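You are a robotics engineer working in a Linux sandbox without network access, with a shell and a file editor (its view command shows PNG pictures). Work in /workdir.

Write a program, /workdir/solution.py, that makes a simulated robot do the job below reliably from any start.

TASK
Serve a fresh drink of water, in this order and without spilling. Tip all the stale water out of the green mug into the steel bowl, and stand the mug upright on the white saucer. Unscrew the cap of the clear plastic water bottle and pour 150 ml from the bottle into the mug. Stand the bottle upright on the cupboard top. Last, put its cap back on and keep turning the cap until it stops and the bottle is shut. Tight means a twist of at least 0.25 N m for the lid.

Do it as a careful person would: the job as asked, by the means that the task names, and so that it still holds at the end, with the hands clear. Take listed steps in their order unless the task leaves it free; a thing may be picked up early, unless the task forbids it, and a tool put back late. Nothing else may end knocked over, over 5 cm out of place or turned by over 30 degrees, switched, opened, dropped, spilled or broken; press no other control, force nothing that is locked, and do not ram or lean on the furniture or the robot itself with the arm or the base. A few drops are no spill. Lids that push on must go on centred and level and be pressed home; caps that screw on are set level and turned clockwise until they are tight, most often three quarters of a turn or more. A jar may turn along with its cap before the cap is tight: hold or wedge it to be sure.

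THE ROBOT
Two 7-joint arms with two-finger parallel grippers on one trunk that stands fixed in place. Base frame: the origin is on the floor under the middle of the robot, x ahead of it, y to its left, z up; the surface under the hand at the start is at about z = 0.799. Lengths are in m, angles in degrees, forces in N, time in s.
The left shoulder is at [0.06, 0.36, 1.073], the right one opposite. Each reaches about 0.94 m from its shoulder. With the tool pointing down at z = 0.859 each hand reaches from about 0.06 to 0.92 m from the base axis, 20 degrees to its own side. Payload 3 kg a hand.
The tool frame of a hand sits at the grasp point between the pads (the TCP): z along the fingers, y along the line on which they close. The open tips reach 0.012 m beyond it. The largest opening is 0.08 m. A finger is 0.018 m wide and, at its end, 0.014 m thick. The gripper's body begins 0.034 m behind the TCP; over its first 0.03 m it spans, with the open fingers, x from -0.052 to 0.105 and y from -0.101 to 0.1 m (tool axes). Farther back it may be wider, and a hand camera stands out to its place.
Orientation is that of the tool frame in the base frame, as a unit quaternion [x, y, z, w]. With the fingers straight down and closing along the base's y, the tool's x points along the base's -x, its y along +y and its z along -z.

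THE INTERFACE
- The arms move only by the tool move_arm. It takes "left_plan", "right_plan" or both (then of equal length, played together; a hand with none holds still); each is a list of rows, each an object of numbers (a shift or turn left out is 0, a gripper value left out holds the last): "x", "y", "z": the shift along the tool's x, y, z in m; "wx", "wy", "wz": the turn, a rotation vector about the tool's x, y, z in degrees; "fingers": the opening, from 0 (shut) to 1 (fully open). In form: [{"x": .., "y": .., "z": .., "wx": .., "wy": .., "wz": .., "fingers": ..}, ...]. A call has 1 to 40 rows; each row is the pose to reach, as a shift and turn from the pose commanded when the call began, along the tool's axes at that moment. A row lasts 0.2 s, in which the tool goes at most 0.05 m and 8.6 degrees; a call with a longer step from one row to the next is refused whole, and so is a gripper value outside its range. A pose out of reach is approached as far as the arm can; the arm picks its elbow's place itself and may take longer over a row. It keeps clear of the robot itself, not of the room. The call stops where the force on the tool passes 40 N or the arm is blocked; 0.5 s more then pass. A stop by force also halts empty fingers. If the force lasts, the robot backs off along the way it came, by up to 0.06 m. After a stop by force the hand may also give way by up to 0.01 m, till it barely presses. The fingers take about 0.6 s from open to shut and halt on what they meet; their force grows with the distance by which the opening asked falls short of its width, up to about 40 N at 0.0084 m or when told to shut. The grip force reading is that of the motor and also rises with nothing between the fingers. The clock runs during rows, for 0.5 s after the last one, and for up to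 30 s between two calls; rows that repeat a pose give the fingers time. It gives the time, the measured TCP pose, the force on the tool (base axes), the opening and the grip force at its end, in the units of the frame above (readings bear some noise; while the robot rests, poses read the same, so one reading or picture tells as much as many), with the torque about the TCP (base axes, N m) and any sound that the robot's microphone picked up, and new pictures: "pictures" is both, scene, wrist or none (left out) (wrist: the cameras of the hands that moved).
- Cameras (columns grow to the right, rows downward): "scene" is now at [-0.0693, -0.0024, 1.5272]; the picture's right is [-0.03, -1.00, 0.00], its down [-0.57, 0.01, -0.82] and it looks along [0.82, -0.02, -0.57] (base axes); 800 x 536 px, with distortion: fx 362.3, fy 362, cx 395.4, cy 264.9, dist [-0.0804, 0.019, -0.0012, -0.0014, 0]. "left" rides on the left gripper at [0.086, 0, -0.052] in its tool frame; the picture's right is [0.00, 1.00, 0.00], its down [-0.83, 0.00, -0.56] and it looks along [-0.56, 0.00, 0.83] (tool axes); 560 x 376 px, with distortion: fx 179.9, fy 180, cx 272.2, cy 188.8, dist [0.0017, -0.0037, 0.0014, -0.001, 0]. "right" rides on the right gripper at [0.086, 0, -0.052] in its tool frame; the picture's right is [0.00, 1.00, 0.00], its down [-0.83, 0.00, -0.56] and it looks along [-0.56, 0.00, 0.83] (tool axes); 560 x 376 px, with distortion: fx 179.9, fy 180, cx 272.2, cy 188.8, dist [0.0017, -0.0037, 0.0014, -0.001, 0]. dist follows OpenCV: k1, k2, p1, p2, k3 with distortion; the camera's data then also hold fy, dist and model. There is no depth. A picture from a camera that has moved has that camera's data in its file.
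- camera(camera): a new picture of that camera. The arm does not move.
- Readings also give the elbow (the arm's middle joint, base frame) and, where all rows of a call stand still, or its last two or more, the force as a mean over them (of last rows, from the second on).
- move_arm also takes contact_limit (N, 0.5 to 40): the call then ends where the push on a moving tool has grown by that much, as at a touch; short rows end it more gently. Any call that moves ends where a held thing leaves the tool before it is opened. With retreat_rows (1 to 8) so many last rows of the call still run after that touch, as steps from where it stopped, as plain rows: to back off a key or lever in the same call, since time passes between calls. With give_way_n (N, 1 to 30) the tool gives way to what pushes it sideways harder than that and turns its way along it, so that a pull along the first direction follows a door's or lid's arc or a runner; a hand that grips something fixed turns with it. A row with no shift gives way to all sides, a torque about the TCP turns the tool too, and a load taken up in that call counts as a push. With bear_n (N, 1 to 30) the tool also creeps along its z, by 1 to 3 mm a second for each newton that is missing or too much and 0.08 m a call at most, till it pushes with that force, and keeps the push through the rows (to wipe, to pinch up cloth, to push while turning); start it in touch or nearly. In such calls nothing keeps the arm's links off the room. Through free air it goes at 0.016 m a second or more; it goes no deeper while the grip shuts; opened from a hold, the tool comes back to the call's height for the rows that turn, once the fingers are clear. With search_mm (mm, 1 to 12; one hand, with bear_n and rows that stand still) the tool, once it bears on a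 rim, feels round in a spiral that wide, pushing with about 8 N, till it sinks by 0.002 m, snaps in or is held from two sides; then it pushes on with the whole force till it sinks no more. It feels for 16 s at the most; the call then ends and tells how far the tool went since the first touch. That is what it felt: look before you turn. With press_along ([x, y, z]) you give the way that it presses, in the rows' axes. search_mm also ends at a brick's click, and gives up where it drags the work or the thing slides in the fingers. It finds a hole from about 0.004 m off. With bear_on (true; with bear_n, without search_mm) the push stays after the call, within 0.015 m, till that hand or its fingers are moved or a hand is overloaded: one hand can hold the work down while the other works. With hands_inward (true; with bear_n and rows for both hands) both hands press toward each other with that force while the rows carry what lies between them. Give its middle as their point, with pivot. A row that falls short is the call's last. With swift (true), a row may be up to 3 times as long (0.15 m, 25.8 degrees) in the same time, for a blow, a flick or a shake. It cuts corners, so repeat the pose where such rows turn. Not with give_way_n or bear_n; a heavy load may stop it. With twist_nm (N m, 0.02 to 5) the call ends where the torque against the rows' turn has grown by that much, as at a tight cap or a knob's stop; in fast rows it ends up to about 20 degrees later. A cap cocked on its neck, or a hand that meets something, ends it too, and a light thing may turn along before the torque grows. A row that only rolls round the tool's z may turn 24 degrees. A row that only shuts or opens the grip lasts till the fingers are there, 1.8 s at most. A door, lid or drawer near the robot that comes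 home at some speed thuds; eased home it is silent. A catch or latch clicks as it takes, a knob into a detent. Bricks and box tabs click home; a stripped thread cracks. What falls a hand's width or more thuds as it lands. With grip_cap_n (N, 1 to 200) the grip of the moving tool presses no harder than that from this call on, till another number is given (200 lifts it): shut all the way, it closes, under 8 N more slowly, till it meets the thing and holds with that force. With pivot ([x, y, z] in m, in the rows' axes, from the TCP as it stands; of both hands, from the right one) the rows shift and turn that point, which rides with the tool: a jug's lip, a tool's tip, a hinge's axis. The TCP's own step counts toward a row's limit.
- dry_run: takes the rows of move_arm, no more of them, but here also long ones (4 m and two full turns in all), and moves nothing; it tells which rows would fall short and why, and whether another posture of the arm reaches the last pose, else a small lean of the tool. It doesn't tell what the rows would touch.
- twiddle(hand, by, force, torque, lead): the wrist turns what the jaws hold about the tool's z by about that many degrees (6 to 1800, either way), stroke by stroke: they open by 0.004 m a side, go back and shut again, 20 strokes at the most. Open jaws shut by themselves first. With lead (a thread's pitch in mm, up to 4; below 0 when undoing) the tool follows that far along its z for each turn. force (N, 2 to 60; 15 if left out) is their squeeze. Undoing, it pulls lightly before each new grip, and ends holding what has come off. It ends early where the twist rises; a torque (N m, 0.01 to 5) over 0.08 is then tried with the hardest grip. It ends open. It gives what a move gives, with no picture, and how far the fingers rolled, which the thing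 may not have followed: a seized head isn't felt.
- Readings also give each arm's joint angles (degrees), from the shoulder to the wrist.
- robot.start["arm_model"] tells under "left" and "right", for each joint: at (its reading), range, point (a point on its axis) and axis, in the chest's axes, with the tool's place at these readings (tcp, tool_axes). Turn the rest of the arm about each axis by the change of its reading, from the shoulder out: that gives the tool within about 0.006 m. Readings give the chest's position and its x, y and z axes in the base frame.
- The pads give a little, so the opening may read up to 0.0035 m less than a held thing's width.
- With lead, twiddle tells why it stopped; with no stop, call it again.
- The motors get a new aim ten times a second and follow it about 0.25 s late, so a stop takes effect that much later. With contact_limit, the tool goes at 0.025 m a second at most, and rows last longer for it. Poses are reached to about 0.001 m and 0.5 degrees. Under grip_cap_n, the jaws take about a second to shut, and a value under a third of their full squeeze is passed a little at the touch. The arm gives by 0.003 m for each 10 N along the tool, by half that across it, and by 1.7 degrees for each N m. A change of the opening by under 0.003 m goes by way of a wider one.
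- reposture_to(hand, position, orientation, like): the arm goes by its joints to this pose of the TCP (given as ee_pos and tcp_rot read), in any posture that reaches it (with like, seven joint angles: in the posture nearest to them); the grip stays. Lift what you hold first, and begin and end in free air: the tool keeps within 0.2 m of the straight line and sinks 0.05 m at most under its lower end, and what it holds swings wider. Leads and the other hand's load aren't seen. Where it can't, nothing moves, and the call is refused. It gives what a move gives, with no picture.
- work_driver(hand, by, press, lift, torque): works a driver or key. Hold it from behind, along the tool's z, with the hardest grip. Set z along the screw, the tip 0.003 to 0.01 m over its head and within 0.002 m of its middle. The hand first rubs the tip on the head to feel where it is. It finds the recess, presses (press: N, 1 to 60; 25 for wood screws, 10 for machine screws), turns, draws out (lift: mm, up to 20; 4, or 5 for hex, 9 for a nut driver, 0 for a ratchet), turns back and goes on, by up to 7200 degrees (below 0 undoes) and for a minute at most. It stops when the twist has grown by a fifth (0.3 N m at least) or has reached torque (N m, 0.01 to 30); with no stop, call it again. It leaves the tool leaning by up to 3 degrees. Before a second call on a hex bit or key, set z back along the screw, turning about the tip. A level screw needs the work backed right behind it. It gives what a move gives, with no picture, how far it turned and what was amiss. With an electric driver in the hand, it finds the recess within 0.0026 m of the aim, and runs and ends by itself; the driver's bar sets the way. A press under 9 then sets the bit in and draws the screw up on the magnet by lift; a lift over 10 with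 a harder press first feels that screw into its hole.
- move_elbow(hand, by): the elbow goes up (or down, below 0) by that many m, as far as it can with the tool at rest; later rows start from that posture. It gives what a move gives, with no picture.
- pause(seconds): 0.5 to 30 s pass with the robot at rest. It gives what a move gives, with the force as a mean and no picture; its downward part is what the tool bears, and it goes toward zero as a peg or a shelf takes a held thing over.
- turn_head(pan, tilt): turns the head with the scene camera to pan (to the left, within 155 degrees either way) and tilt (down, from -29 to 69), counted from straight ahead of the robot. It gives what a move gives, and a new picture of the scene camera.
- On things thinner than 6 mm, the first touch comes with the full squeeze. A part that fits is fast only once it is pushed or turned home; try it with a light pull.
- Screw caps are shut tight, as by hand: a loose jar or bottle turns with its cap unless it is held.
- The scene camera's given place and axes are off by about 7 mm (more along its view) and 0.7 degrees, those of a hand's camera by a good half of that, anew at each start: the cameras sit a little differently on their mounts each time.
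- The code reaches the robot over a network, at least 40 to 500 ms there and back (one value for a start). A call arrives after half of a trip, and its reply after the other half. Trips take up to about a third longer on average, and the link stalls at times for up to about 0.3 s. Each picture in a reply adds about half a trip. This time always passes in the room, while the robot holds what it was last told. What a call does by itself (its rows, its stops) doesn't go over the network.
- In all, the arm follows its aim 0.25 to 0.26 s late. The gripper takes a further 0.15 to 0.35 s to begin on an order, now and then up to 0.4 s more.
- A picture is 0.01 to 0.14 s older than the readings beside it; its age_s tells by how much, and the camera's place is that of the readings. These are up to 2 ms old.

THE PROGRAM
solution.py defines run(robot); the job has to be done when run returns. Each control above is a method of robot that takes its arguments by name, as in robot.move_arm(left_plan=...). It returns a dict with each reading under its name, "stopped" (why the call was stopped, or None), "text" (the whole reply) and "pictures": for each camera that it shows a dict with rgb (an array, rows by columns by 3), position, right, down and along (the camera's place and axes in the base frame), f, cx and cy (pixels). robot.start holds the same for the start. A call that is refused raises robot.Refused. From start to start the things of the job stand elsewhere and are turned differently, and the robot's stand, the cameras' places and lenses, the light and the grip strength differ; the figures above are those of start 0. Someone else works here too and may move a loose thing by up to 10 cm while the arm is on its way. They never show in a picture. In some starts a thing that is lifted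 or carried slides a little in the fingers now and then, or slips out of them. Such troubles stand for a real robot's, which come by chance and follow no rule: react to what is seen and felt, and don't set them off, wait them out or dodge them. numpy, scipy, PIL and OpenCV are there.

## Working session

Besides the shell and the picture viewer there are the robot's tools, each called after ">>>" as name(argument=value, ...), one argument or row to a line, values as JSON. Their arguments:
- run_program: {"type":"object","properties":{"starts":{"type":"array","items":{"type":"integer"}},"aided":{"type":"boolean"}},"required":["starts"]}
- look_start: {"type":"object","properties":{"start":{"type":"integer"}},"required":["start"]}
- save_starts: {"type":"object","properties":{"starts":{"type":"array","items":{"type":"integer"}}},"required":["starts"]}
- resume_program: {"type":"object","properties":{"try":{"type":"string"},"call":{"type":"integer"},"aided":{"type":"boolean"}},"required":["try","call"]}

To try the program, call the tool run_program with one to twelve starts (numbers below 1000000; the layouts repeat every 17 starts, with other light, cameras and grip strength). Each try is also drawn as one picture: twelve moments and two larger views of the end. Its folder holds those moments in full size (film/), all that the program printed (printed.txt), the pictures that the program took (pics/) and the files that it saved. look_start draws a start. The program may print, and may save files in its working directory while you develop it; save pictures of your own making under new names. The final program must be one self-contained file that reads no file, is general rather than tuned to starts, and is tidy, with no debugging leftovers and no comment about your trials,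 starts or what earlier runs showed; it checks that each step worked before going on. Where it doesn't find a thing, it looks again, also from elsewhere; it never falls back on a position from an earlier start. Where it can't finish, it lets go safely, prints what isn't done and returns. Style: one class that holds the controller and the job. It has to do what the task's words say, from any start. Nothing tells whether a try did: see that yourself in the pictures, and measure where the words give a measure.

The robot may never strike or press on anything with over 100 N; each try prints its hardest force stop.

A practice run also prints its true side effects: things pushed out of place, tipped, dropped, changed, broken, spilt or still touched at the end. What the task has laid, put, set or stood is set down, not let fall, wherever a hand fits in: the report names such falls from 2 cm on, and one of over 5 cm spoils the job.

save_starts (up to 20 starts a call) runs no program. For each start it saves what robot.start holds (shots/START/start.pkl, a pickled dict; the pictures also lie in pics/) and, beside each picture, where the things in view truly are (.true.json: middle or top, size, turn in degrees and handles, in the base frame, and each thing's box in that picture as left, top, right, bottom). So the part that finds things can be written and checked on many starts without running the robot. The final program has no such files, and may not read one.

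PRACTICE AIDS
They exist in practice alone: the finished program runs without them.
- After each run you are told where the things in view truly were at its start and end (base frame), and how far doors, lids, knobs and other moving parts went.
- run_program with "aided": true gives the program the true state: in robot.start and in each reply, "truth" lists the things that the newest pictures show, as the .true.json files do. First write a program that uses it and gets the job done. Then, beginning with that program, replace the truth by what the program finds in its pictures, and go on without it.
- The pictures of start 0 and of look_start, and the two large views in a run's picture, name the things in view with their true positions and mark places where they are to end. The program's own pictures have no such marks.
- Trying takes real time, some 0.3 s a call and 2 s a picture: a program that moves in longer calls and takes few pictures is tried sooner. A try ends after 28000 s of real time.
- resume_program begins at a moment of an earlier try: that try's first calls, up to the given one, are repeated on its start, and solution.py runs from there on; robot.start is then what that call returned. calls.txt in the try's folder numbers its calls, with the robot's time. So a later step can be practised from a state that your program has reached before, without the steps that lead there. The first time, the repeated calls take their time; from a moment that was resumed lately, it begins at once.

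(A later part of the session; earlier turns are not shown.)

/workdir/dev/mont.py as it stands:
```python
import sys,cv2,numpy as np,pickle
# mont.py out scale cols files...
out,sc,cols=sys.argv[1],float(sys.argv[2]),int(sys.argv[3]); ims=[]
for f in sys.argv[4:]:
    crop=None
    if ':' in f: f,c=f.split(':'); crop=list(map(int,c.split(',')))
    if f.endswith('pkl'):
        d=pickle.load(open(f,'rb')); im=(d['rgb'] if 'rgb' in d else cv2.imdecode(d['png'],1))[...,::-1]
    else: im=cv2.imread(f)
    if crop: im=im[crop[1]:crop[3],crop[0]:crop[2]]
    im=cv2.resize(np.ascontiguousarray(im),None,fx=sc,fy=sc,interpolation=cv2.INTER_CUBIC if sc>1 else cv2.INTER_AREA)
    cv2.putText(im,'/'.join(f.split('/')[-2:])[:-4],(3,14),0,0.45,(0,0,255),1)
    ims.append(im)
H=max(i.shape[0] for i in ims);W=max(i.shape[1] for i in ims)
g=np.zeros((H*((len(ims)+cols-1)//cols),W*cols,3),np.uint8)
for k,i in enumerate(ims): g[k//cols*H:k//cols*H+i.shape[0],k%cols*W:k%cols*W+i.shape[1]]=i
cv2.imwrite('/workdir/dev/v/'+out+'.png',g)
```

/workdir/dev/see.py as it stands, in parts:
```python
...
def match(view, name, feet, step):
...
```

>>> run_program(
  starts=[59,60,61,62,63,64,65,66,67,68,69,70],
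  aided=false,
)

```text
start 59: the program ran to its end; ended at 755 s after 287 calls; force stops 0; side effects: none; picture: runs/015_start59/film.png
truly, at the start (base frame, m): mug middle [0.666, 0.012, 0.847], turned 144.0 degrees; steel bowl middle [0.917, -0.027, 0.835], turned -139.0 degrees; saucer middle [0.691, -0.158, 0.81], turned -90.0 degrees; water bottle middle [0.625, 0.348, 0.906], turned -17.0 degrees; cupboard top top [0.791, -0.15, 0.8], turned -90.0 degrees; lid middle [0.625, 0.348, 1.01], turned -18.0 degrees; kettle lid middle [0.832, 0.295, 1.015], turned to -0.0 degrees (shut 0.0, open 82.0); box lid middle [0.711, -0.32, 0.897], turned -90.0 degrees; kettle switch middle [0.734, 0.242, 0.838], turned to 0.0 degrees (shut 0.0, open 14.0); gift box middle [0.711, -0.32, 0.848], turned -90.0 degrees; kettle middle [0.831, 0.267, 0.914], turned -90.0 degrees
truly, at the end (base frame, m): mug middle [0.711, -0.153, 0.854], turned 16.0 degrees; steel bowl middle [0.917, -0.027, 0.835], turned -139.0 degrees; saucer middle [0.691, -0.158, 0.81], turned -90.0 degrees; water bottle middle [0.646, 0.073, 0.906], turned -35.0 degrees; cupboard top top [0.791, -0.15, 0.8], turned -90.0 degrees; kettle lid middle [0.832, 0.295, 1.015], turned to -0.0 degrees (shut 0.0, open 82.0); box lid middle [0.711, -0.32, 0.897], turned -90.0 degrees; gift box middle [0.711, -0.32, 0.848], turned -90.0 degrees; surface cleaner bottle trigger middle [0.911, -0.613, 1.025], turned to -0.0 degrees (shut 0.0, open 20.0); kettle middle [0.831, 0.267, 0.914], turned -90.0 degrees; kettle base plug middle [1.008, 0.39, 0.94], turned -90.0 degrees; tongs middle [0.845, -0.345, 0.815], turned -90.0 degrees; kettle switch middle [0.734, 0.242, 0.838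], turned to 0.0 degrees (shut 0.0, open 14.0); dial middle [0.921, -0.21, 0.848], turned to 0.0 degrees (shut 0.0, open 355.0); lid middle [0.646, 0.073, 1.01], turned 74.0 degrees; kettle base middle [0.831, 0.298, 0.811], turned -90.0 degrees
truly, parts that move: kettle lid turns from 0 (shut) to 82 (open) degrees: -0 at the start, -0 to -0 on the way, -0 at the end; kettle switch turns from 0 (shut) to 14 (open) degrees: 0 at the start, 0 to 0 on the way, 0 at the end; dial turns from 0 (shut) to 355 (open) degrees: 0 at the start, 0 to 0 on the way, 0 at the end; left cupboard door turns from 0 (shut) to 108 (open) degrees: 0 at the start, 0 to 0 on the way, 0 at the end; surface cleaner bottle trigger turns from 0 (shut) to 20 (open) degrees: -0 at the start, -0 to -0 on the way, -0 at the end
By its weight, the bottle has given 149 ml.

start 60: the program ran to its end; ended at 647 s after 260 calls; force stops 0; side effects: none; picture: runs/015_start60/film.png
truly, at the start (base frame, m): mug middle [0.889, -0.114, 0.847], turned 4.0 degrees; steel bowl middle [0.868, 0.042, 0.835], turned -78.0 degrees; saucer middle [0.741, -0.158, 0.81], turned -90.0 degrees; water bottle middle [0.667, 0.197, 0.906], turned -103.0 degrees; cupboard top top [0.841, -0.15, 0.8], turned -90.0 degrees; lid middle [0.667, 0.197, 1.01], turned -103.0 degrees; kettle lid middle [0.882, 0.294, 1.015], turned to -0.0 degrees (shut 0.0, open 82.0); box lid middle [0.761, -0.32, 0.897], turned -90.0 degrees; kettle switch middle [0.785, 0.242, 0.838], turned to 0.0 degrees (shut 0.0, open 14.0); gift box middle [0.761, -0.32, 0.848], turned -90.0 degrees; kettle middle [0.881, 0.266, 0.914], turned -90.0 degrees
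truly, at the end (base frame, m): mug middle [0.757, -0.165, 0.854], turned -21.0 degrees; steel bowl middle [0.868, 0.042, 0.835], turned -78.0 degrees; saucer middle [0.741, -0.158, 0.81], turned -90.0 degrees; water bottle middle [0.691, 0.005, 0.906], turned -125.0 degrees; cupboard top top [0.841, -0.15, 0.8], turned -90.0 degrees; kettle lid middle [0.882, 0.294, 1.015], turned to -0.0 degrees (shut 0.0, open 82.0); box lid middle [0.761, -0.32, 0.897], turned -90.0 degrees; gift box middle [0.761, -0.32, 0.848], turned -90.0 degrees; lid middle [0.691, 0.005, 1.01], turned -10.0 degrees; kettle middle [0.881, 0.266, 0.914], turned -90.0 degrees; tongs middle [0.894, -0.345, 0.815], turned -90.0 degrees; kettle base plug middle [1.058, 0.39, 0.94], turned -90.0 degrees; kettle switch middle [0.785, 0.242, 0.838], turned to 0.0 degrees (shut 0.0, open 14.0)
truly, parts that move: kettle lid turns from 0 (shut) to 82 (open) degrees: -0 at the start, -0 to -0 on the way, -0 at the end; kettle switch turns from 0 (shut) to 14 (open) degrees: 0 at the start, 0 to 0 on the way, 0 at the end; dial turns from 0 (shut) to 355 (open) degrees: 0 at the start, 0 to 0 on the way, 0 at the end; left cupboard door turns from 0 (shut) to 108 (open) degrees: 0 at the start, 0 to 0 on the way, 0 at the end; surface cleaner bottle trigger turns from 0 (shut) to 20 (open) degrees: -0 at the start, -0 to -0 on the way, -0 at the end
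By its weight, the bottle has given 148 ml.

start 61: the program ran to its end; ended at 702 s after 290 calls; force stops 0; side effects: none; picture: runs/015_start61/film.png
truly, at the start (base frame, m): mug middle [0.634, 0.054, 0.847], turned -140.0 degrees; steel bowl middle [0.875, 0.016, 0.835], turned -177.0 degrees; saucer middle [0.647, -0.126, 0.81], turned -172.0 degrees; water bottle middle [0.661, 0.301, 0.906], turned -145.0 degrees; cupboard top top [0.791, -0.15, 0.8], turned -90.0 degrees; lid middle [0.661, 0.301, 1.01], turned -145.0 degrees; kettle lid middle [0.832, 0.295, 1.015], turned to -0.0 degrees (shut 0.0, open 82.0); box lid middle [0.711, -0.32, 0.897], turned -90.0 degrees
truly, at the end (base frame, m): mug middle [0.658, -0.136, 0.854], turned -35.0 degrees; steel bowl middle [0.875, 0.016, 0.835], turned -177.0 degrees; saucer middle [0.647, -0.126, 0.81], turned -172.0 degrees; water bottle middle [0.646, 0.074, 0.906], turned -163.0 degrees; cupboard top top [0.791, -0.15, 0.8], turned -90.0 degrees; kettle lid middle [0.832, 0.295, 1.015], turned to -0.0 degrees (shut 0.0, open 82.0); box lid middle [0.711, -0.32, 0.897], turned -90.0 degrees; gift box middle [0.711, -0.32, 0.848], turned -90.0 degrees; surface cleaner bottle trigger middle [0.911, -0.613, 1.025], turned to -0.0 degrees (shut 0.0, open 20.0); kettle middle [0.831, 0.267, 0.914], turned -90.0 degrees; kettle base plug middle [1.008, 0.39, 0.94], turned -90.0 degrees; tongs middle [0.845, -0.345, 0.815], turned -90.0 degrees; kettle switch middle [0.734, 0.242, 0.838], turned to 0.0 degrees (shut 0.0, open 14.0); dial middle [0.921, -0.21, 0.848], turned to 0.0 degrees (shut 0.0, open 355.0); lid middle [0.646, 0.074, 1.01], turned -79.0 degrees; kettle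 base middle [0.831, 0.298, 0.811], turned -90.0 degrees
truly, parts that move: kettle lid turns from 0 (shut) to 82 (open) degrees: -0 at the start, -0 to -0 on the way, -0 at the end; dial turns from 0 (shut) to 355 (open) degrees: 0 at the start, 0 to 0 on the way, 0 at the end; kettle switch turns from 0 (shut) to 14 (open) degrees: 0 at the start, 0 to 0 on the way, 0 at the end; left cupboard door turns from 0 (shut) to 108 (open) degrees: 0 at the start, 0 to 0 on the way, 0 at the end; surface cleaner bottle trigger turns from 0 (shut) to 20 (open) degrees: -0 at the start, -0 to -0 on the way, -0 at the end
By its weight, the bottle has given 151 ml.

start 62: the program ran to its end; ended at 624 s after 251 calls; force stops 0; side effects: none; picture: runs/015_start62/film.png
truly, at the start (base frame, m): mug middle [0.627, 0.046, 0.847], turned 14.0 degrees; steel bowl middle [0.879, 0.02, 0.835], turned -176.0 degrees; saucer middle [0.691, -0.108, 0.81], turned -90.0 degrees; water bottle middle [0.641, 0.29, 0.906], turned 92.0 degrees; cupboard top top [0.791, -0.1, 0.8], turned -90.0 degrees; lid middle [0.641, 0.29, 1.01], turned 92.0 degrees; box lid middle [0.711, -0.27, 0.897], turned -90.0 degrees; gift box middle [0.711, -0.27, 0.848], turned -90.0 degrees; kettle lid middle [0.832, 0.344, 1.015], turned to -0.0 degrees (shut 0.0, open 82.0); dial middle [0.921, -0.16, 0.848], turned to 0.0 degrees (shut 0.0, open 355.0); tongs middle [0.844, -0.295, 0.815], turned -90.0 degrees
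truly, at the end (base frame, m): mug middle [0.71, -0.11, 0.854], turned -5.0 degrees; steel bowl middle [0.879, 0.02, 0.835], turned -176.0 degrees; saucer middle [0.691, -0.108, 0.81], turned -90.0 degrees; water bottle middle [0.647, 0.075, 0.906], turned 73.0 degrees; cupboard top top [0.791, -0.1, 0.8], turned -90.0 degrees; kettle lid middle [0.832, 0.344, 1.015], turned to -0.0 degrees (shut 0.0, open 82.0); box lid middle [0.711, -0.27, 0.897], turned -90.0 degrees; surface cleaner bottle trigger middle [0.911, -0.564, 1.025], turned to -0.0 degrees (shut 0.0, open 20.0); kettle middle [0.831, 0.316, 0.914], turned -90.0 degrees; gift box middle [0.711, -0.27, 0.848], turned -90.0 degrees; kettle base plug middle [1.008, 0.44, 0.94], turned -90.0 degrees; kettle switch middle [0.735, 0.292, 0.838], turned to 0.0 degrees (shut 0.0, open 14.0); tongs middle [0.844, -0.295, 0.815], turned -90.0 degrees; kettle base middle [0.831, 0.348, 0.811], turned -90.0 degrees; lid middle [0.647, 0.075, 1.01], turned -179.0 degrees; sponge middle [0.911, -0.43, 0.816]
truly, parts that move: kettle lid turns from 0 (shut) to 82 (open) degrees: -0 at the start, -0 to -0 on the way, -0 at the end; dial turns from 0 (shut) to 355 (open) degrees: 0 at the start, 0 to 0 on the way, 0 at the end; kettle switch turns from 0 (shut) to 14 (open) degrees: 0 at the start, 0 to 0 on the way, 0 at the end; left cupboard door turns from 0 (shut) to 108 (open) degrees: 0 at the start, 0 to 0 on the way, 0 at the end; surface cleaner bottle trigger turns from 0 (shut) to 20 (open) degrees: -0 at the start, -0 to -0 on the way, -0 at the end
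By its weight, the bottle has given 147 ml.

start 63: the program ran to its end; ended at 718 s after 274 calls; force stops 0; side effects: none; picture: runs/015_start63/film.png
truly, at the start (base frame, m): mug middle [0.675, -0.022, 0.847], turned 76.0 degrees; steel bowl middle [0.955, -0.116, 0.835], turned -96.0 degrees; saucer middle [0.769, -0.185, 0.81], turned 84.0 degrees; water bottle middle [0.722, 0.326, 0.906], turned -39.0 degrees; cupboard top top [0.841, -0.2, 0.8], turned -90.0 degrees; lid middle [0.722, 0.326, 1.01], turned -39.0 degrees; kettle lid middle [0.882, 0.244, 1.015], turned to -0.0 degrees (shut 0.0, open 82.0); box lid middle [0.761, -0.37, 0.897], turned -90.0 degrees; kettle switch middle [0.785, 0.192, 0.838], turned to 0.0 degrees (shut 0.0, open 14.0); kettle middle [0.881, 0.216, 0.914], turned -90.0 degrees
truly, at the end (base frame, m): mug middle [0.787, -0.176, 0.854], turned 24.0 degrees; steel bowl middle [0.955, -0.116, 0.835], turned -96.0 degrees; saucer middle [0.769, -0.185, 0.81], turned 84.0 degrees; water bottle middle [0.702, -0.011, 0.906], turned -65.0 degrees; cupboard top top [0.841, -0.2, 0.8], turned -90.0 degrees; box lid middle [0.761, -0.37, 0.897], turned -90.0 degrees; kettle lid middle [0.882, 0.244, 1.015], turned to -0.0 degrees (shut 0.0, open 82.0); gift box middle [0.761, -0.37, 0.848], turned -90.0 degrees; lid middle [0.702, -0.011, 1.01], turned 38.0 degrees; tongs middle [0.894, -0.395, 0.815], turned -90.0 degrees; kettle middle [0.881, 0.216, 0.914], turned -90.0 degrees; kettle base plug middle [1.058, 0.34, 0.94], turned -90.0 degrees; surface cleaner bottle trigger middle [0.961, -0.664, 1.025], turned to -0.0 degrees (shut 0.0, open 20.0); dial middle [0.971, -0.26, 0.848],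 turned to 0.0 degrees (shut 0.0, open 355.0)
truly, parts that move: kettle lid turns from 0 (shut) to 82 (open) degrees: -0 at the start, -0 to -0 on the way, -0 at the end; kettle switch turns from 0 (shut) to 14 (open) degrees: 0 at the start, 0 to 0 on the way, 0 at the end; dial turns from 0 (shut) to 355 (open) degrees: 0 at the start, 0 to 0 on the way, 0 at the end; left cupboard door turns from 0 (shut) to 108 (open) degrees: 0 at the start, 0 to 0 on the way, 0 at the end; surface cleaner bottle trigger turns from 0 (shut) to 20 (open) degrees: -0 at the start, -0 to -0 on the way, -0 at the end
By its weight, the bottle has given 158 ml.

start 64: the program ran to its end; ended at 587 s after 241 calls; force stops 0; side effects: none; picture: runs/015_start64/film.png
truly, at the start (base frame, m): mug middle [0.692, 0.008, 0.847], turned 47.0 degrees; steel bowl middle [0.91, -0.056, 0.835], turned -165.0 degrees; saucer middle [0.667, -0.206, 0.81], turned 180.0 degrees; water bottle middle [0.607, 0.159, 0.906], turned 10.0 degrees; cupboard top top [0.791, -0.2, 0.8], turned -90.0 degrees; lid middle [0.607, 0.159, 1.01], turned 10.0 degrees; kettle lid middle [0.832, 0.244, 1.015], turned to -0.0 degrees (shut 0.0, open 82.0); kettle middle [0.831, 0.216, 0.914], turned -90.0 degrees; kettle switch middle [0.735, 0.192, 0.838], turned to 0.0 degrees (shut 0.0, open 14.0); box lid middle [0.711, -0.37, 0.897], turned -90.0 degrees; kettle base middle [0.831, 0.248, 0.811], turned -90.0 degrees; gift box middle [0.711, -0.37, 0.848], turned -90.0 degrees; kettle base plug middle [1.008, 0.34, 0.94], turned -90.0 degrees
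truly, at the end (base frame, m): mug middle [0.684, -0.197, 0.854], turned 31.0 degrees; steel bowl middle [0.91, -0.056, 0.835], turned -165.0 degrees; saucer middle [0.667, -0.206, 0.81], turned 180.0 degrees; water bottle middle [0.645, 0.077, 0.906], turned 11.0 degrees; cupboard top top [0.791, -0.2, 0.8], turned -90.0 degrees; kettle lid middle [0.832, 0.244, 1.015], turned to -0.0 degrees (shut 0.0, open 82.0); box lid middle [0.711, -0.37, 0.897], turned -90.0 degrees; gift box middle [0.711, -0.37, 0.848], turned -90.0 degrees; kettle base plug middle [1.008, 0.34, 0.94], turned -90.0 degrees; tongs middle [0.844, -0.395, 0.815], turned -90.0 degrees; kettle middle [0.831, 0.216, 0.914], turned -90.0 degrees; dial middle [0.921, -0.26, 0.848], turned to 0.0 degrees (shut 0.0, open 355.0); surface cleaner bottle trigger middle [0.911, -0.664, 1.025], turned to -0.0 degrees (shut 0.0, open 20.0); lid middle [0.645, 0.077, 1.01], turned 127.0 degrees; kitchen timer middle [0.921, -0.26, 0.817], turned -90.0 degrees
truly, parts that move: kettle lid turns from 0 (shut) to 82 (open) degrees: -0 at the start, -0 to -0 on the way, -0 at the end; kettle switch turns from 0 (shut) to 14 (open) degrees: 0 at the start, 0 to 0 on the way, 0 at the end; dial turns from 0 (shut) to 355 (open) degrees: 0 at the start, 0 to 0 on the way, 0 at the end; left cupboard door turns from 0 (shut) to 108 (open) degrees: 0 at the start, 0 to 0 on the way, 0 at the end; surface cleaner bottle trigger turns from 0 (shut) to 20 (open) degrees: -0 at the start, -0 to -0 on the way, -0 at the end
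By its weight, the bottle has given 143 ml.

start 65: the program ran to its end; ended at 892 s after 376 calls; force stops 0; side effects: none; picture: runs/015_start65/film.png
truly, at the start (base frame, m): mug middle [0.735, 0.05, 0.847], turned -151.0 degrees; steel bowl middle [0.929, -0.056, 0.835], turned 1.0 degrees; saucer middle [0.689, -0.111, 0.81], turned -8.0 degrees; water bottle middle [0.667, 0.359, 0.906], turned 150.0 degrees; cupboard top top [0.841, -0.15, 0.8], turned -90.0 degrees; lid middle [0.667, 0.359, 1.01], turned 150.0 degrees; box lid middle [0.761, -0.32, 0.897], turned -90.0 degrees; gift box middle [0.761, -0.32, 0.848], turned -90.0 degrees
truly, at the end (base frame, m): mug middle [0.702, -0.12, 0.854], turned -37.0 degrees; steel bowl middle [0.929, -0.056, 0.835], turned 1.0 degrees; saucer middle [0.689, -0.111, 0.81], turned -8.0 degrees; water bottle middle [0.684, 0.026, 0.906], turned 130.0 degrees; cupboard top top [0.841, -0.15, 0.8], turned -90.0 degrees; lid middle [0.684, 0.026, 1.01], turned 12.0 degrees; kettle lid middle [0.882, 0.294, 1.015], turned to -0.0 degrees (shut 0.0, open 82.0); box lid middle [0.761, -0.32, 0.897], turned -90.0 degrees; kettle middle [0.881, 0.266, 0.914], turned -90.0 degrees; kettle switch middle [0.785, 0.242, 0.838], turned to 0.0 degrees (shut 0.0, open 14.0); gift box middle [0.761, -0.32, 0.848], turned -90.0 degrees; dial middle [0.971, -0.21, 0.848], turned to 0.0 degrees (shut 0.0, open 355.0); tongs middle [0.894, -0.345, 0.815], turned -90.0 degrees; kettle base middle [0.881, 0.298, 0.811], turned -90.0 degrees
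truly, parts that move: kettle lid turns from 0 (shut) to 82 (open) degrees: -0 at the start, -0 to -0 on the way, -0 at the end; kettle switch turns from 0 (shut) to 14 (open) degrees: 0 at the start, 0 to 0 on the way, 0 at the end; dial turns from 0 (shut) to 355 (open) degrees: 0 at the start, 0 to 0 on the way, 0 at the end; left cupboard door turns from 0 (shut) to 108 (open) degrees: 0 at the start, 0 to 0 on the way, 0 at the end; surface cleaner bottle trigger turns from 0 (shut) to 20 (open) degrees: -0 at the start, -0 to -0 on the way, -0 at the end
By its weight, the bottle has given 148 ml.

start 66: the program ran to its end; ended at 820 s after 291 calls; force stops 0; side effects: none; picture: runs/015_start66/film.png
truly, at the start (base frame, m): mug middle [0.712, 0.029, 0.847], turned 150.0 degrees; steel bowl middle [0.91, -0.004, 0.835], turned 180.0 degrees; saucer middle [0.691, -0.158, 0.81], turned -90.0 degrees; water bottle middle [0.603, 0.137, 0.906], turned 87.0 degrees; cupboard top top [0.791, -0.15, 0.8], turned -90.0 degrees; lid middle [0.603, 0.137, 1.01], turned 87.0 degrees; box lid middle [0.711, -0.32, 0.897], turned -90.0 degrees; kettle lid middle [0.832, 0.295, 1.015], turned to -0.0 degrees (shut 0.0, open 82.0); gift box middle [0.711, -0.32, 0.848], turned -90.0 degrees; kettle switch middle [0.734, 0.242, 0.838], turned to 0.0 degrees (shut 0.0, open 14.0); kettle middle [0.831, 0.267, 0.914], turned -90.0 degrees; tongs middle [0.845, -0.345, 0.815], turned -90.0 degrees; dial middle [0.921, -0.21, 0.848], turned to 0.0 degrees (shut 0.0, open 355.0)
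truly, at the end (base frame, m): mug middle [0.707, -0.152, 0.854], turned 27.0 degrees; steel bowl middle [0.91, -0.004, 0.835], turned 180.0 degrees; saucer middle [0.691, -0.158, 0.81], turned -90.0 degrees; water bottle middle [0.644, 0.075, 0.906], turned 85.0 degrees; cupboard top top [0.791, -0.15, 0.8], turned -90.0 degrees; kettle lid middle [0.832, 0.295, 1.015], turned to -0.0 degrees (shut 0.0, open 82.0); box lid middle [0.711, -0.32, 0.897], turned -90.0 degrees; gift box middle [0.711, -0.32, 0.848], turned -90.0 degrees; surface cleaner bottle trigger middle [0.911, -0.613, 1.025], turned to -0.0 degrees (shut 0.0, open 20.0); kettle middle [0.831, 0.267, 0.914], turned -90.0 degrees; kettle base plug middle [1.008, 0.39, 0.94], turned -90.0 degrees; tongs middle [0.845, -0.345, 0.815], turned -90.0 degrees; kettle switch middle [0.734, 0.242, 0.838], turned to 0.0 degrees (shut 0.0, open 14.0); dial middle [0.921, -0.21, 0.848], turned to 0.0 degrees (shut 0.0, open 355.0); lid middle [0.644, 0.075, 1.01], turned -160.0 degrees; kettle base middle [0.831, 0.298, 0.811], turned -90.0 degrees
truly, parts that move: kettle lid turns from 0 (shut) to 82 (open) degrees: -0 at the start, -0 to -0 on the way, -0 at the end; kettle switch turns from 0 (shut) to 14 (open) degrees: 0 at the start, 0 to 0 on the way, 0 at the end; dial turns from 0 (shut) to 355 (open) degrees: 0 at the start, 0 to 0 on the way, 0 at the end; left cupboard door turns from 0 (shut) to 108 (open) degrees: 0 at the start, 0 to 0 on the way, 0 at the end; surface cleaner bottle trigger turns from 0 (shut) to 20 (open) degrees: -0 at the start, -0 to -0 on the way, -0 at the end
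By its weight, the bottle has given 161 ml.

start 67: the program ran to its end; ended at 831 s after 288 calls; force stops 0; side effects: none; picture: runs/015_start67/film.png
truly, at the start (base frame, m): mug middle [0.642, 0.022, 0.847], turned -88.0 degrees; steel bowl middle [0.926, 0.008, 0.835], turned 59.0 degrees; saucer middle [0.716, -0.136, 0.81], turned 89.0 degrees; water bottle middle [0.622, 0.137, 0.906], turned 177.0 degrees; cupboard top top [0.791, -0.15, 0.8], turned -90.0 degrees; lid middle [0.622, 0.137, 1.01], turned 176.0 degrees; box lid middle [0.711, -0.32, 0.897], turned -90.0 degrees; gift box middle [0.711, -0.32, 0.848], turned -90.0 degrees; kettle lid middle [0.832, 0.295, 1.015], turned to -0.0 degrees (shut 0.0, open 82.0); kettle switch middle [0.734, 0.242, 0.838], turned to 0.0 degrees (shut 0.0, open 14.0); dial middle [0.921, -0.21, 0.848], turned to 0.0 degrees (shut 0.0, open 355.0)
truly, at the end (base frame, m): mug middle [0.73, -0.145, 0.854], turned -37.0 degrees; steel bowl middle [0.926, 0.008, 0.835], turned 59.0 degrees; saucer middle [0.716, -0.136, 0.81], turned 89.0 degrees; water bottle middle [0.651, 0.063, 0.906], turned 175.0 degrees; cupboard top top [0.791, -0.15, 0.8], turned -90.0 degrees; kettle lid middle [0.832, 0.295, 1.015], turned to -0.0 degrees (shut 0.0, open 82.0); box lid middle [0.711, -0.32, 0.897], turned -90.0 degrees; gift box middle [0.711, -0.32, 0.848], turned -90.0 degrees; surface cleaner bottle trigger middle [0.911, -0.613, 1.025], turned to -0.0 degrees (shut 0.0, open 20.0); kettle middle [0.831, 0.267, 0.914], turned -90.0 degrees; kettle base plug middle [1.008, 0.39, 0.94], turned -90.0 degrees; tongs middle [0.845, -0.345, 0.815], turned -90.0 degrees; kettle switch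 middle [0.734, 0.242, 0.838], turned to 0.0 degrees (shut 0.0, open 14.0); dial middle [0.921, -0.21, 0.848], turned to 0.0 degrees (shut 0.0, open 355.0); kettle base middle [0.831, 0.298, 0.811], turned -90.0 degrees; lid middle [0.651, 0.063, 1.01], turned -76.0 degrees
truly, parts that move: kettle lid turns from 0 (shut) to 82 (open) degrees: -0 at the start, -0 to -0 on the way, -0 at the end; kettle switch turns from 0 (shut) to 14 (open) degrees: 0 at the start, 0 to 0 on the way, 0 at the end; dial turns from 0 (shut) to 355 (open) degrees: 0 at the start, 0 to 0 on the way, 0 at the end; left cupboard door turns from 0 (shut) to 108 (open) degrees: 0 at the start, 0 to 0 on the way, 0 at the end; surface cleaner bottle trigger turns from 0 (shut) to 20 (open) degrees: -0 at the start, -0 to -0 on the way, -0 at the end
By its weight, the bottle has given 159 ml.

start 68: the program ran to its end; ended at 715 s after 298 calls; force stops 0; side effects: none; picture: runs/015_start68/film.png
truly, at the start (base frame, m): mug middle [0.637, 0.049, 0.847], turned -147.0 degrees; steel bowl middle [0.895, 0.079, 0.835], turned 164.0 degrees; saucer middle [0.691, -0.108, 0.81], turned -90.0 degrees; water bottle middle [0.645, 0.173, 0.906], turned 3.0 degrees; cupboard top top [0.791, -0.1, 0.8], turned -90.0 degrees; lid middle [0.645, 0.173, 1.01], turned 3.0 degrees; kettle lid middle [0.832, 0.345, 1.015], turned to -0.0 degrees (shut 0.0, open 82.0); box lid middle [0.711, -0.27, 0.897], turned -90.0 degrees; kettle switch middle [0.734, 0.292, 0.838], turned to 0.0 degrees (shut 0.0, open 14.0); kettle middle [0.831, 0.317, 0.914], turned -90.0 degrees; gift box middle [0.711, -0.27, 0.848], turned -90.0 degrees; kettle base middle [0.831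, 0.348, 0.811], turned -90.0 degrees
truly, at the end (base frame, m): mug middle [0.713, -0.117, 0.854], turned -30.0 degrees; steel bowl middle [0.895, 0.079, 0.835], turned 164.0 degrees; saucer middle [0.691, -0.108, 0.81], turned -90.0 degrees; water bottle middle [0.65, 0.064, 0.906], turned -5.0 degrees; cupboard top top [0.791, -0.1, 0.8], turned -90.0 degrees; lid middle [0.65, 0.064, 1.01], turned 103.0 degrees; kettle lid middle [0.832, 0.345, 1.015], turned to -0.0 degrees (shut 0.0, open 82.0); box lid middle [0.711, -0.27, 0.897], turned -90.0 degrees; kettle middle [0.831, 0.317, 0.914], turned -90.0 degrees; gift box middle [0.711, -0.27, 0.848], turned -90.0 degrees; kettle switch middle [0.734, 0.292, 0.838], turned to 0.0 degrees (shut 0.0, open 14.0); tongs middle [0.845, -0.295, 0.815], turned -90.0 degrees; dial middle [0.921, -0.16, 0.848], turned to 0.0 degrees (shut 0.0, open 355.0); surface cleaner bottle trigger middle [0.911, -0.563, 1.025], turned to -0.0 degrees (shut 0.0, open 20.0); kitchen timer middle [0.921, -0.16, 0.817], turned -90.0 degrees; kettle base middle [0.831, 0.348, 0.811], turned -90.0 degrees
truly, parts that move: kettle lid turns from 0 (shut) to 82 (open) degrees: -0 at the start, -0 to -0 on the way, -0 at the end; kettle switch turns from 0 (shut) to 14 (open) degrees: 0 at the start, 0 to 0 on the way, 0 at the end; dial turns from 0 (shut) to 355 (open) degrees: 0 at the start, 0 to 0 on the way, 0 at the end; surface cleaner bottle trigger turns from 0 (shut) to 20 (open) degrees: -0 at the start, -0 to -0 on the way, -0 at the end; left cupboard door turns from 0 (shut) to 108 (open) degrees: 0 at the start, 0 to 0 on the way, 0 at the end
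Trouble: the mug is no longer where it was
By its weight, the bottle has given 147 ml.

start 69: the program ran to its end; ended at 711 s after 290 calls; force stops 0; side effects: none; picture: runs/015_start69/film.png
truly, at the start (base frame, m): mug middle [0.626, 0.003, 0.847], turned -112.0 degrees; steel bowl middle [0.915, -0.042, 0.835], turned -34.0 degrees; saucer middle [0.691, -0.158, 0.81], turned -90.0 degrees; water bottle middle [0.626, 0.26, 0.906], turned -2.0 degrees; cupboard top top [0.791, -0.15, 0.8], turned -90.0 degrees; lid middle [0.626, 0.26, 1.01], turned -2.0 degrees; kettle lid middle [0.832, 0.295, 1.015], turned to -0.0 degrees (shut 0.0, open 82.0); box lid middle [0.711, -0.32, 0.897], turned -90.0 degrees
truly, at the end (base frame, m): mug middle [0.701, -0.165, 0.854], turned -40.0 degrees; steel bowl middle [0.915, -0.042, 0.835], turned -34.0 degrees; saucer middle [0.691, -0.158, 0.81], turned -90.0 degrees; water bottle middle [0.646, 0.065, 0.906], turned -23.0 degrees; cupboard top top [0.791, -0.15, 0.8], turned -90.0 degrees; kettle lid middle [0.832, 0.295, 1.015], turned to -0.0 degrees (shut 0.0, open 82.0); box lid middle [0.711, -0.32, 0.897], turned -90.0 degrees; gift box middle [0.711, -0.32, 0.848], turned -90.0 degrees; surface cleaner bottle trigger middle [0.911, -0.613, 1.025], turned to -0.0 degrees (shut 0.0, open 20.0); kettle middle [0.831, 0.267, 0.914], turned -90.0 degrees; kettle base plug middle [1.008, 0.39, 0.94], turned -90.0 degrees; tongs middle [0.845, -0.345, 0.815], turned -90.0 degrees; kettle switch middle [0.734, 0.242, 0.838], turned to 0.0 degrees (shut 0.0, open 14.0); dial middle [0.921, -0.21, 0.848], turned to 0.0 degrees (shut 0.0, open 355.0); kettle base middle [0.831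, 0.298, 0.811], turned -90.0 degrees; lid middle [0.646, 0.065, 1.01], turned 54.0 degrees
truly, parts that move: kettle lid turns from 0 (shut) to 82 (open) degrees: -0 at the start, -0 to -0 on the way, -0 at the end; dial turns from 0 (shut) to 355 (open) degrees: 0 at the start, 0 to 0 on the way, 0 at the end; kettle switch turns from 0 (shut) to 14 (open) degrees: 0 at the start, 0 to 0 on the way, 0 at the end; left cupboard door turns from 0 (shut) to 108 (open) degrees: 0 at the start, 0 to 0 on the way, 0 at the end; surface cleaner bottle trigger turns from 0 (shut) to 20 (open) degrees: -0 at the start, -0 to -0 on the way, -0 at the end
By its weight, the bottle has given 149 ml.

start 70: the program ran to its end; ended at 774 s after 294 calls; force stops 0; side effects: none; picture: runs/015_start70/film.png
truly, at the start (base frame, m): mug middle [0.77, 0.07, 0.847], turned -103.0 degrees; steel bowl middle [0.937, 0.034, 0.835], turned 175.0 degrees; saucer middle [0.668, -0.136, 0.81], turned -98.0 degrees; water bottle middle [0.674, 0.252, 0.906], turned -145.0 degrees; cupboard top top [0.791, -0.15, 0.8], turned -90.0 degrees; lid middle [0.674, 0.252, 1.01], turned -145.0 degrees; kettle lid middle [0.832, 0.295, 1.015], turned to -0.0 degrees (shut 0.0, open 82.0); box lid middle [0.711, -0.32, 0.897], turned -90.0 degrees; kettle switch middle [0.734, 0.242, 0.838], turned to 0.0 degrees (shut 0.0, open 14.0); gift box middle [0.711, -0.32, 0.848], turned -90.0 degrees; kettle middle [0.831, 0.267, 0.914], turned -90.0 degrees
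truly, at the end (base frame, m): mug middle [0.679, -0.147, 0.854], turned -37.0 degrees; steel bowl middle [0.937, 0.034, 0.835], turned 175.0 degrees; saucer middle [0.668, -0.136, 0.81], turned -98.0 degrees; water bottle middle [0.642, 0.077, 0.906], turned -155.0 degrees; cupboard top top [0.791, -0.15, 0.8], turned -90.0 degrees; kettle lid middle [0.832, 0.295, 1.015], turned to -0.0 degrees (shut 0.0, open 82.0); box lid middle [0.711, -0.32, 0.897], turned -90.0 degrees; gift box middle [0.711, -0.32, 0.848], turned -90.0 degrees; surface cleaner bottle trigger middle [0.911, -0.613, 1.025], turned to -0.0 degrees (shut 0.0, open 20.0); kettle middle [0.831, 0.267, 0.914], turned -90.0 degrees; kettle base plug middle [1.008, 0.39, 0.94], turned -90.0 degrees; tongs middle [0.845, -0.345, 0.815], turned -90.0 degrees; kettle switch middle [0.734, 0.242, 0.838], turned to 0.0 degrees (shut 0.0, open 14.0); dial middle [0.921, -0.21, 0.848], turned to 0.0 degrees (shut 0.0, open 355.0); lid middle [0.642, 0.077, 1.01], turned -53.0 degrees; kettle base middle [0.831, 0.298, 0.811], turned -90.0 degrees
truly, parts that move: kettle lid turns from 0 (shut) to 82 (open) degrees: -0 at the start, -0 to -0 on the way, -0 at the end; kettle switch turns from 0 (shut) to 14 (open) degrees: 0 at the start, 0 to 0 on the way, 0 at the end; dial turns from 0 (shut) to 355 (open) degrees: 0 at the start, 0 to 0 on the way, 0 at the end; left cupboard door turns from 0 (shut) to 108 (open) degrees: 0 at the start, 0 to 0 on the way, 0 at the end; surface cleaner bottle trigger turns from 0 (shut) to 20 (open) degrees: -0 at the start, -0 to -0 on the way, -0 at the end
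By its weight, the bottle has given 156 ml.
```

```bash
cd /workdir/runs; head -3 015_start65/calls.txt | cut -c1-220; python3 - <<'E'
import re,itertools
for s in (65,68):
    L=[l.rstrip() for l in open(f'/workdir/runs/015_start{s}/calls.txt')]
    print(s,len(L))
    out=[]
    for k,g in itertools.groupby(L,key=lambda l:(re.search(r'(move_arm|pause|camera|twiddle|reposture_to)',l) or [0,''])[1]):
        g=list(g); out.append('%s%s%s'%(k[:3],'x%d'%len(g) if len(g)>1 else '','@'+g[0].split()[0] if k in('twiddle','reposture_to') else ''))
    print(' '.join(out))
E
grep -i "twiddle\|stopp" 015_start65/calls.txt | cut -c1-250; ls 015_start68/pics | head -30 | tr '\n' ' '; ls 015_start65/film
```

```text
1 1.1 s pause
2 3.9 s reposture_to
3 6.8 s reposture_to
65 376
pau repx2@2 camx3 rep@7 cam mov cam mov cam movx3 cam mov cam pau movx5 cam mov repx2@27 cam mov cam mov cam movx2 cam mov cam mov cam pau cam mov camx2 movx4 paux4 mov rep@55 mov camx2 movx5 camx2 mov repx2@67 cam mov cam mov cam movx3 cam mov cam pau movx6 pau movx3 rep@91 mov cam movx3 twi@97 mov cam mov rep@101 camx2 mov cam paux25 cam mov camx2 mov camx2 mov paux4 mov paux4 mov paux4 mov paux4 mov paux7 mov paux14 mov paux14 mov paux14 movx3 paux24 cam movx6 pau movx3 rep@249 mov cam movx4 rep@256 mov cam movx4 rep@263 mov cam movx4 rep@270 mov cam movx4 rep@277 mov cam movx4 rep@284 mov cam movx4 rep@291 mov cam movx4 rep@298 mov cam movx4 rep@305 mov cam movx3 pau movx2 rep@314 movx3 pau movx3 rep@322 camx3 repx2@326 cam mov cam mov cam movx3 cam mov cam pau movx6 pau movx3 rep@350 mov cam movx7 twi@360 pau movx3 rep@365 movx3 pau movx3 rep@373 camx3
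68 298
pau movx2 rep@4 movx2 rep@7 camx3 rep@11 cam mov cam mov cam movx3 cam mov cam pau movx5 cam mov rep@31 cam mov cam mov cam movx2 camx3 pau movx3 repx2@46 camx3 rep@51 cam mov cam mov cam movx2 cam mov cam mov cam pau cam mov camx2 movx4 paux4 mov rep@78 mov camx2 movx5 camx2 mov repx2@90 cam mov cam mov cam movx3 cam mov cam pau movx6 pau movx3 rep@114 mov cam movx3 twi@120 mov cam mov rep@124 camx2 mov cam paux25 cam mov camx2 mov camx2 mov paux4 mov paux4 mov paux4 mov paux4 mov paux7 mov paux14 mov paux14 mov paux14 movx3 paux24 cam movx6 pau movx3 rep@272 mov cam movx7 twi@282 pau movx3 rep@287 movx3 pau movx3 rep@295 camx3
97 205.6 s twiddle
360 865.9 s twiddle
000_left.json 000_left.png 000_right.json 000_right.png 000_scene.json 000_scene.png 010_left.json 010_left.png 011_right.json 011_right.png 012_scene.json 012_scene.png 015_right.json 015_right.png 017_right.json 017_right.png 020_right.json 020_right.png 025_right.json 025_right.png 027_right.json 027_right.png 036_right.json 036_right.png 040_right.json 040_right.png 043_right.json 043_right.png 046_right.json 046_right.png 00_0s.png
01_42s.png
02_69s.png
03_109s.png
04_147s.png
05_232s.png
06_291s.png
07_408s.png
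08_509s.png
09_704s.png
10_806s.png
11_892s.png
```

View /workdir/runs/015_start65/film.png

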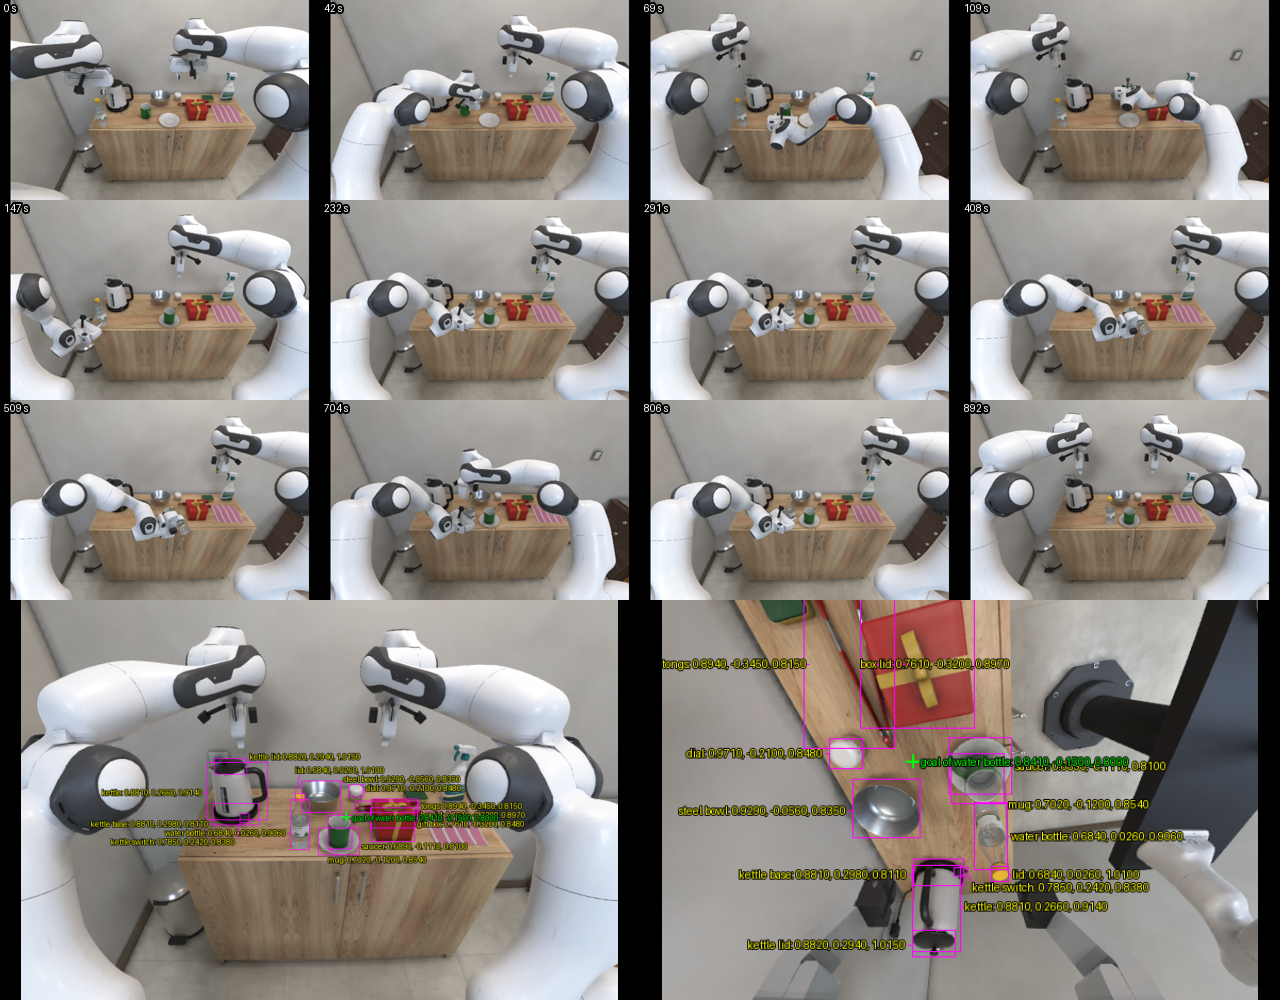

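```bash
cd /workdir/runs; python3 - <<'E'
import re,glob
for f in sorted(glob.glob('0[01][049]_*/log.txt')):
    out=[];lidz=None;L=open(f).read().split('\n')
    for i,l in enumerate(L):
        m=re.match(r' *(\d+) w.*? t *([\d.]+) (\w+) +(\S+) +r p\[(.*?)\].* F\[(.*?)\] w([\d.]+)(.*)',l)
        if not m: continue
        w=m[4].split('/'); z=(float(m[5].split(',')[2])-1.016)*1000; F=float(m[6].split(',')[2])
        lid=[float(re.search(r'\[.*?, .*?, (.*?)\]',x)[1]) for x in L[i+1:i+6] if x.startswith('            lid')][:1] if L[i+1].startswith('        ') else []
        tag=None
        if w[-2:]==['grip_cap','grip']: tag='G'
        elif m[3]=='twiddle': tag='T'+(re.search(r'rolled: (\S+)\.0',l) or [0,''])[1]+' '
        elif w[-1]=='seat_cap' and z<16: tag='S'+('!' if 'STOP' in l else '')
        elif w[-1]=='start_thread': tag='t'+('!' if 'STOP' in l else '')
        if tag: out.append('%s%.1f%s'%(tag,z,'(%.0f)'%((lid[0]-1.01)*1000) if lid else ''))
    print(f[:3],f[9:11],' '.join(out))
E
```

```text
009 34 G-0.7(0) T-380 7.6(8) S!2.7(3) t1.7(2) t0.7(1) t!0.0(0) T1 1.4(2)
009 35 G0.4(0) T-380 8.9(9) S!10.1(10) t3.0(3) t2.3(2) t1.3(1) T43 2.4(1)
009 36 G1.0(0) T-380 9.0(8) S!4.0(3) t3.3(2) t2.2(1) t!1.3(0) T2 2.2(1)
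009 37 G-1.3 T-380 7.4(8) S!8.9(10) t1.4(2) t0.7(1) t-0.5(0) T11 0.4(1)
009 38 G-0.4(9) T-380 8.2(9) S!2.7(3) t1.5(2) t0.7(1) t!0.0(0) T10 1.4(2)
009 39 G-0.2(0) T-380 7.9(8) S!11.2(10) S!4.3(3) t3.0(2) t2.2(1) t!1.1(0) T10 2.4(2)
010 40 G-0.1(9) T-380 9.0(9) S3.0(3) t1.8(2) t0.9(1) t!0.1(0) T16 2.1(2)
010 41 G-0.9(9) T-380 8.4(9) S2.5(3) t1.3(2) t0.1(1) t!-0.4(0) T11 0.3(1)
010 42 G0.5(0) T-380 9.2(9)
010 43 G-0.5(8) T-370 7.3(8) S!6.8(3) t6.2(2) t4.9(1) t!3.8(0) T2 5.3(2)
010 44 G0.5(8) T-380 8.9(8) S!12.9(9) S!6.7(3) t5.3(2) t4.5(1) t!3.6(0) T11 4.3(1)
010 45 G-1.2(0) T-380 8.8(10) S2.2(3) S2.1(3) S2.1(3) S!8.4(10) t1.5(2) t0.5(1) t-0.7(0) T21 1.0(2)
010 46 G0.6(9) T-370 9.2(9) S!3.8(3) t2.8(2) t1.7(1) t!1.0(0) T7 2.1(2)
010 47 G-0.4(0) T-380 8.8(9) S!2.7(3) T269 1.3(1)
010 48 G-0.2(0) T-380 8.3(9) S!8.7(9) t1.9(2) t1.1(1) t0.1(0) T27 0.9(1)
010 49 G-0.9 T-380 7.3(8) S!2.0(3) t0.8(2) t0.0(1) t!-0.7(0) T2 0.1(2)
010 50 G-0.5(7) T-380 7.0(7)
014 42 G0.5(0) T-380 8.8(8) S!13.2(9) S7.4(3) t6.1(2) t5.4(2) t!4.3(0) T2 5.5(2)
014 47 G-0.3(8) T-380 7.0(8) S!12.8(9) S!6.5(3) t5.4(2) t4.5(1) t!3.7(0) T2 4.6(2)
014 50 G1.1(0) T-380 9.7(9) S5.5(3) t4.5(2) t3.3(1) t!2.5(0) T10 4.0(2)
014 51 G-0.4 T-380 8.1(8) S!9.1(10) t2.0(2) t1.1(1) t0.1(0) T27 0.2(1)
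014 52 G0.1(8) T-380 8.8(8) S!4.5(3) t3.5(2) t2.6(1) t!1.6(0) T2 3.3(2)
014 53 G-1.6(0) T-380 6.9(9) S15.8(12) S!6.9(3) t5.7(2) t5.0(1) t!4.1(0) T2 5.6(2)
014 54 G0.1(10) T-380 9.7(10) S!9.2(9) t2.7(3) t1.6(2) t0.5(1) T44 1.6(1)
014 55 G-0.7(0) T-380 8.9(10) S!8.6(9) t2.1(3) t0.9(2) t-0.1(1) T69 0.7(1)
014 56 G-0.9(0) T-380 7.7(8) S!9.5(9) t2.3(2) t1.3(1) t0.2(0) T21 0.8(1)
014 57 G-0.5(0) T-380 7.6(8) S!9.0(9) t2.6(3) t1.4(2) t0.3(1) T59 0.5(2)
014 58 G2.4(0) T-380 10.6(8) S!5.8(3) t5.0(2) t4.0(1) t!3.2(0) T2 4.4(2)
```

```bash
cd /workdir/runs; ls 015_start65/pics | grep png | tail -32 | tr '\n' ' '; echo; cat 015_start65/pics/$(ls 015_start65/pics | grep "right.json" | tail -3 | head -1) | tr -d ' \n' | cut -c1-400; echo; ls 015_start68/pics | grep png | head -24 | tr '\n' ' '
```

```text
115_right.png 122_right.png 125_right.png 126_left.png 129_left.png 160_left.png 162_right.png 163_left.png 165_right.png 166_left.png 279_left.png 293_right.png 301_right.png 308_right.png 315_right.png 323_right.png 330_right.png 337_right.png 345_right.png 352_right.png 369_left.png 370_right.png 371_scene.png 374_left.png 376_left.png 378_left.png 382_left.png 384_left.png 399_right.png 422_left.png 423_right.png 424_scene.png 
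{"position":[0.7046,-0.425,1.2519],"right":[-0.9849,0.1731,0.0007],"down":[0.1434,0.8136,0.5635],"along":[0.097,0.555,-0.8262],"f":179.9,"cx":272.2,"cy":188.8,"fy":180.0,"dist":[0.0017,-0.0037,0.0014,-0.001,0],"model":"radial","age_s":0.056}

000_left.png 000_right.png 000_scene.png 010_left.png 011_right.png 012_scene.png 015_right.png 017_right.png 020_right.png 025_right.png 027_right.png 036_right.png 040_right.png 043_right.png 046_right.png 049_right.png 050_left.png 051_scene.png 059_left.png 060_right.png 061_scene.png 064_right.png 066_right.png 069_right.png 
```

```bash
cd /workdir/dev; P=../runs/015_start68/pics; python3 mont.py m68 0.75 3 $P/036_right.png $P/040_right.png $P/043_right.png $P/046_right.png $P/049_right.png $P/050_left.png $P/059_left.png $P/060_right.png $P/064_right.png
```

```text
(no output)
```

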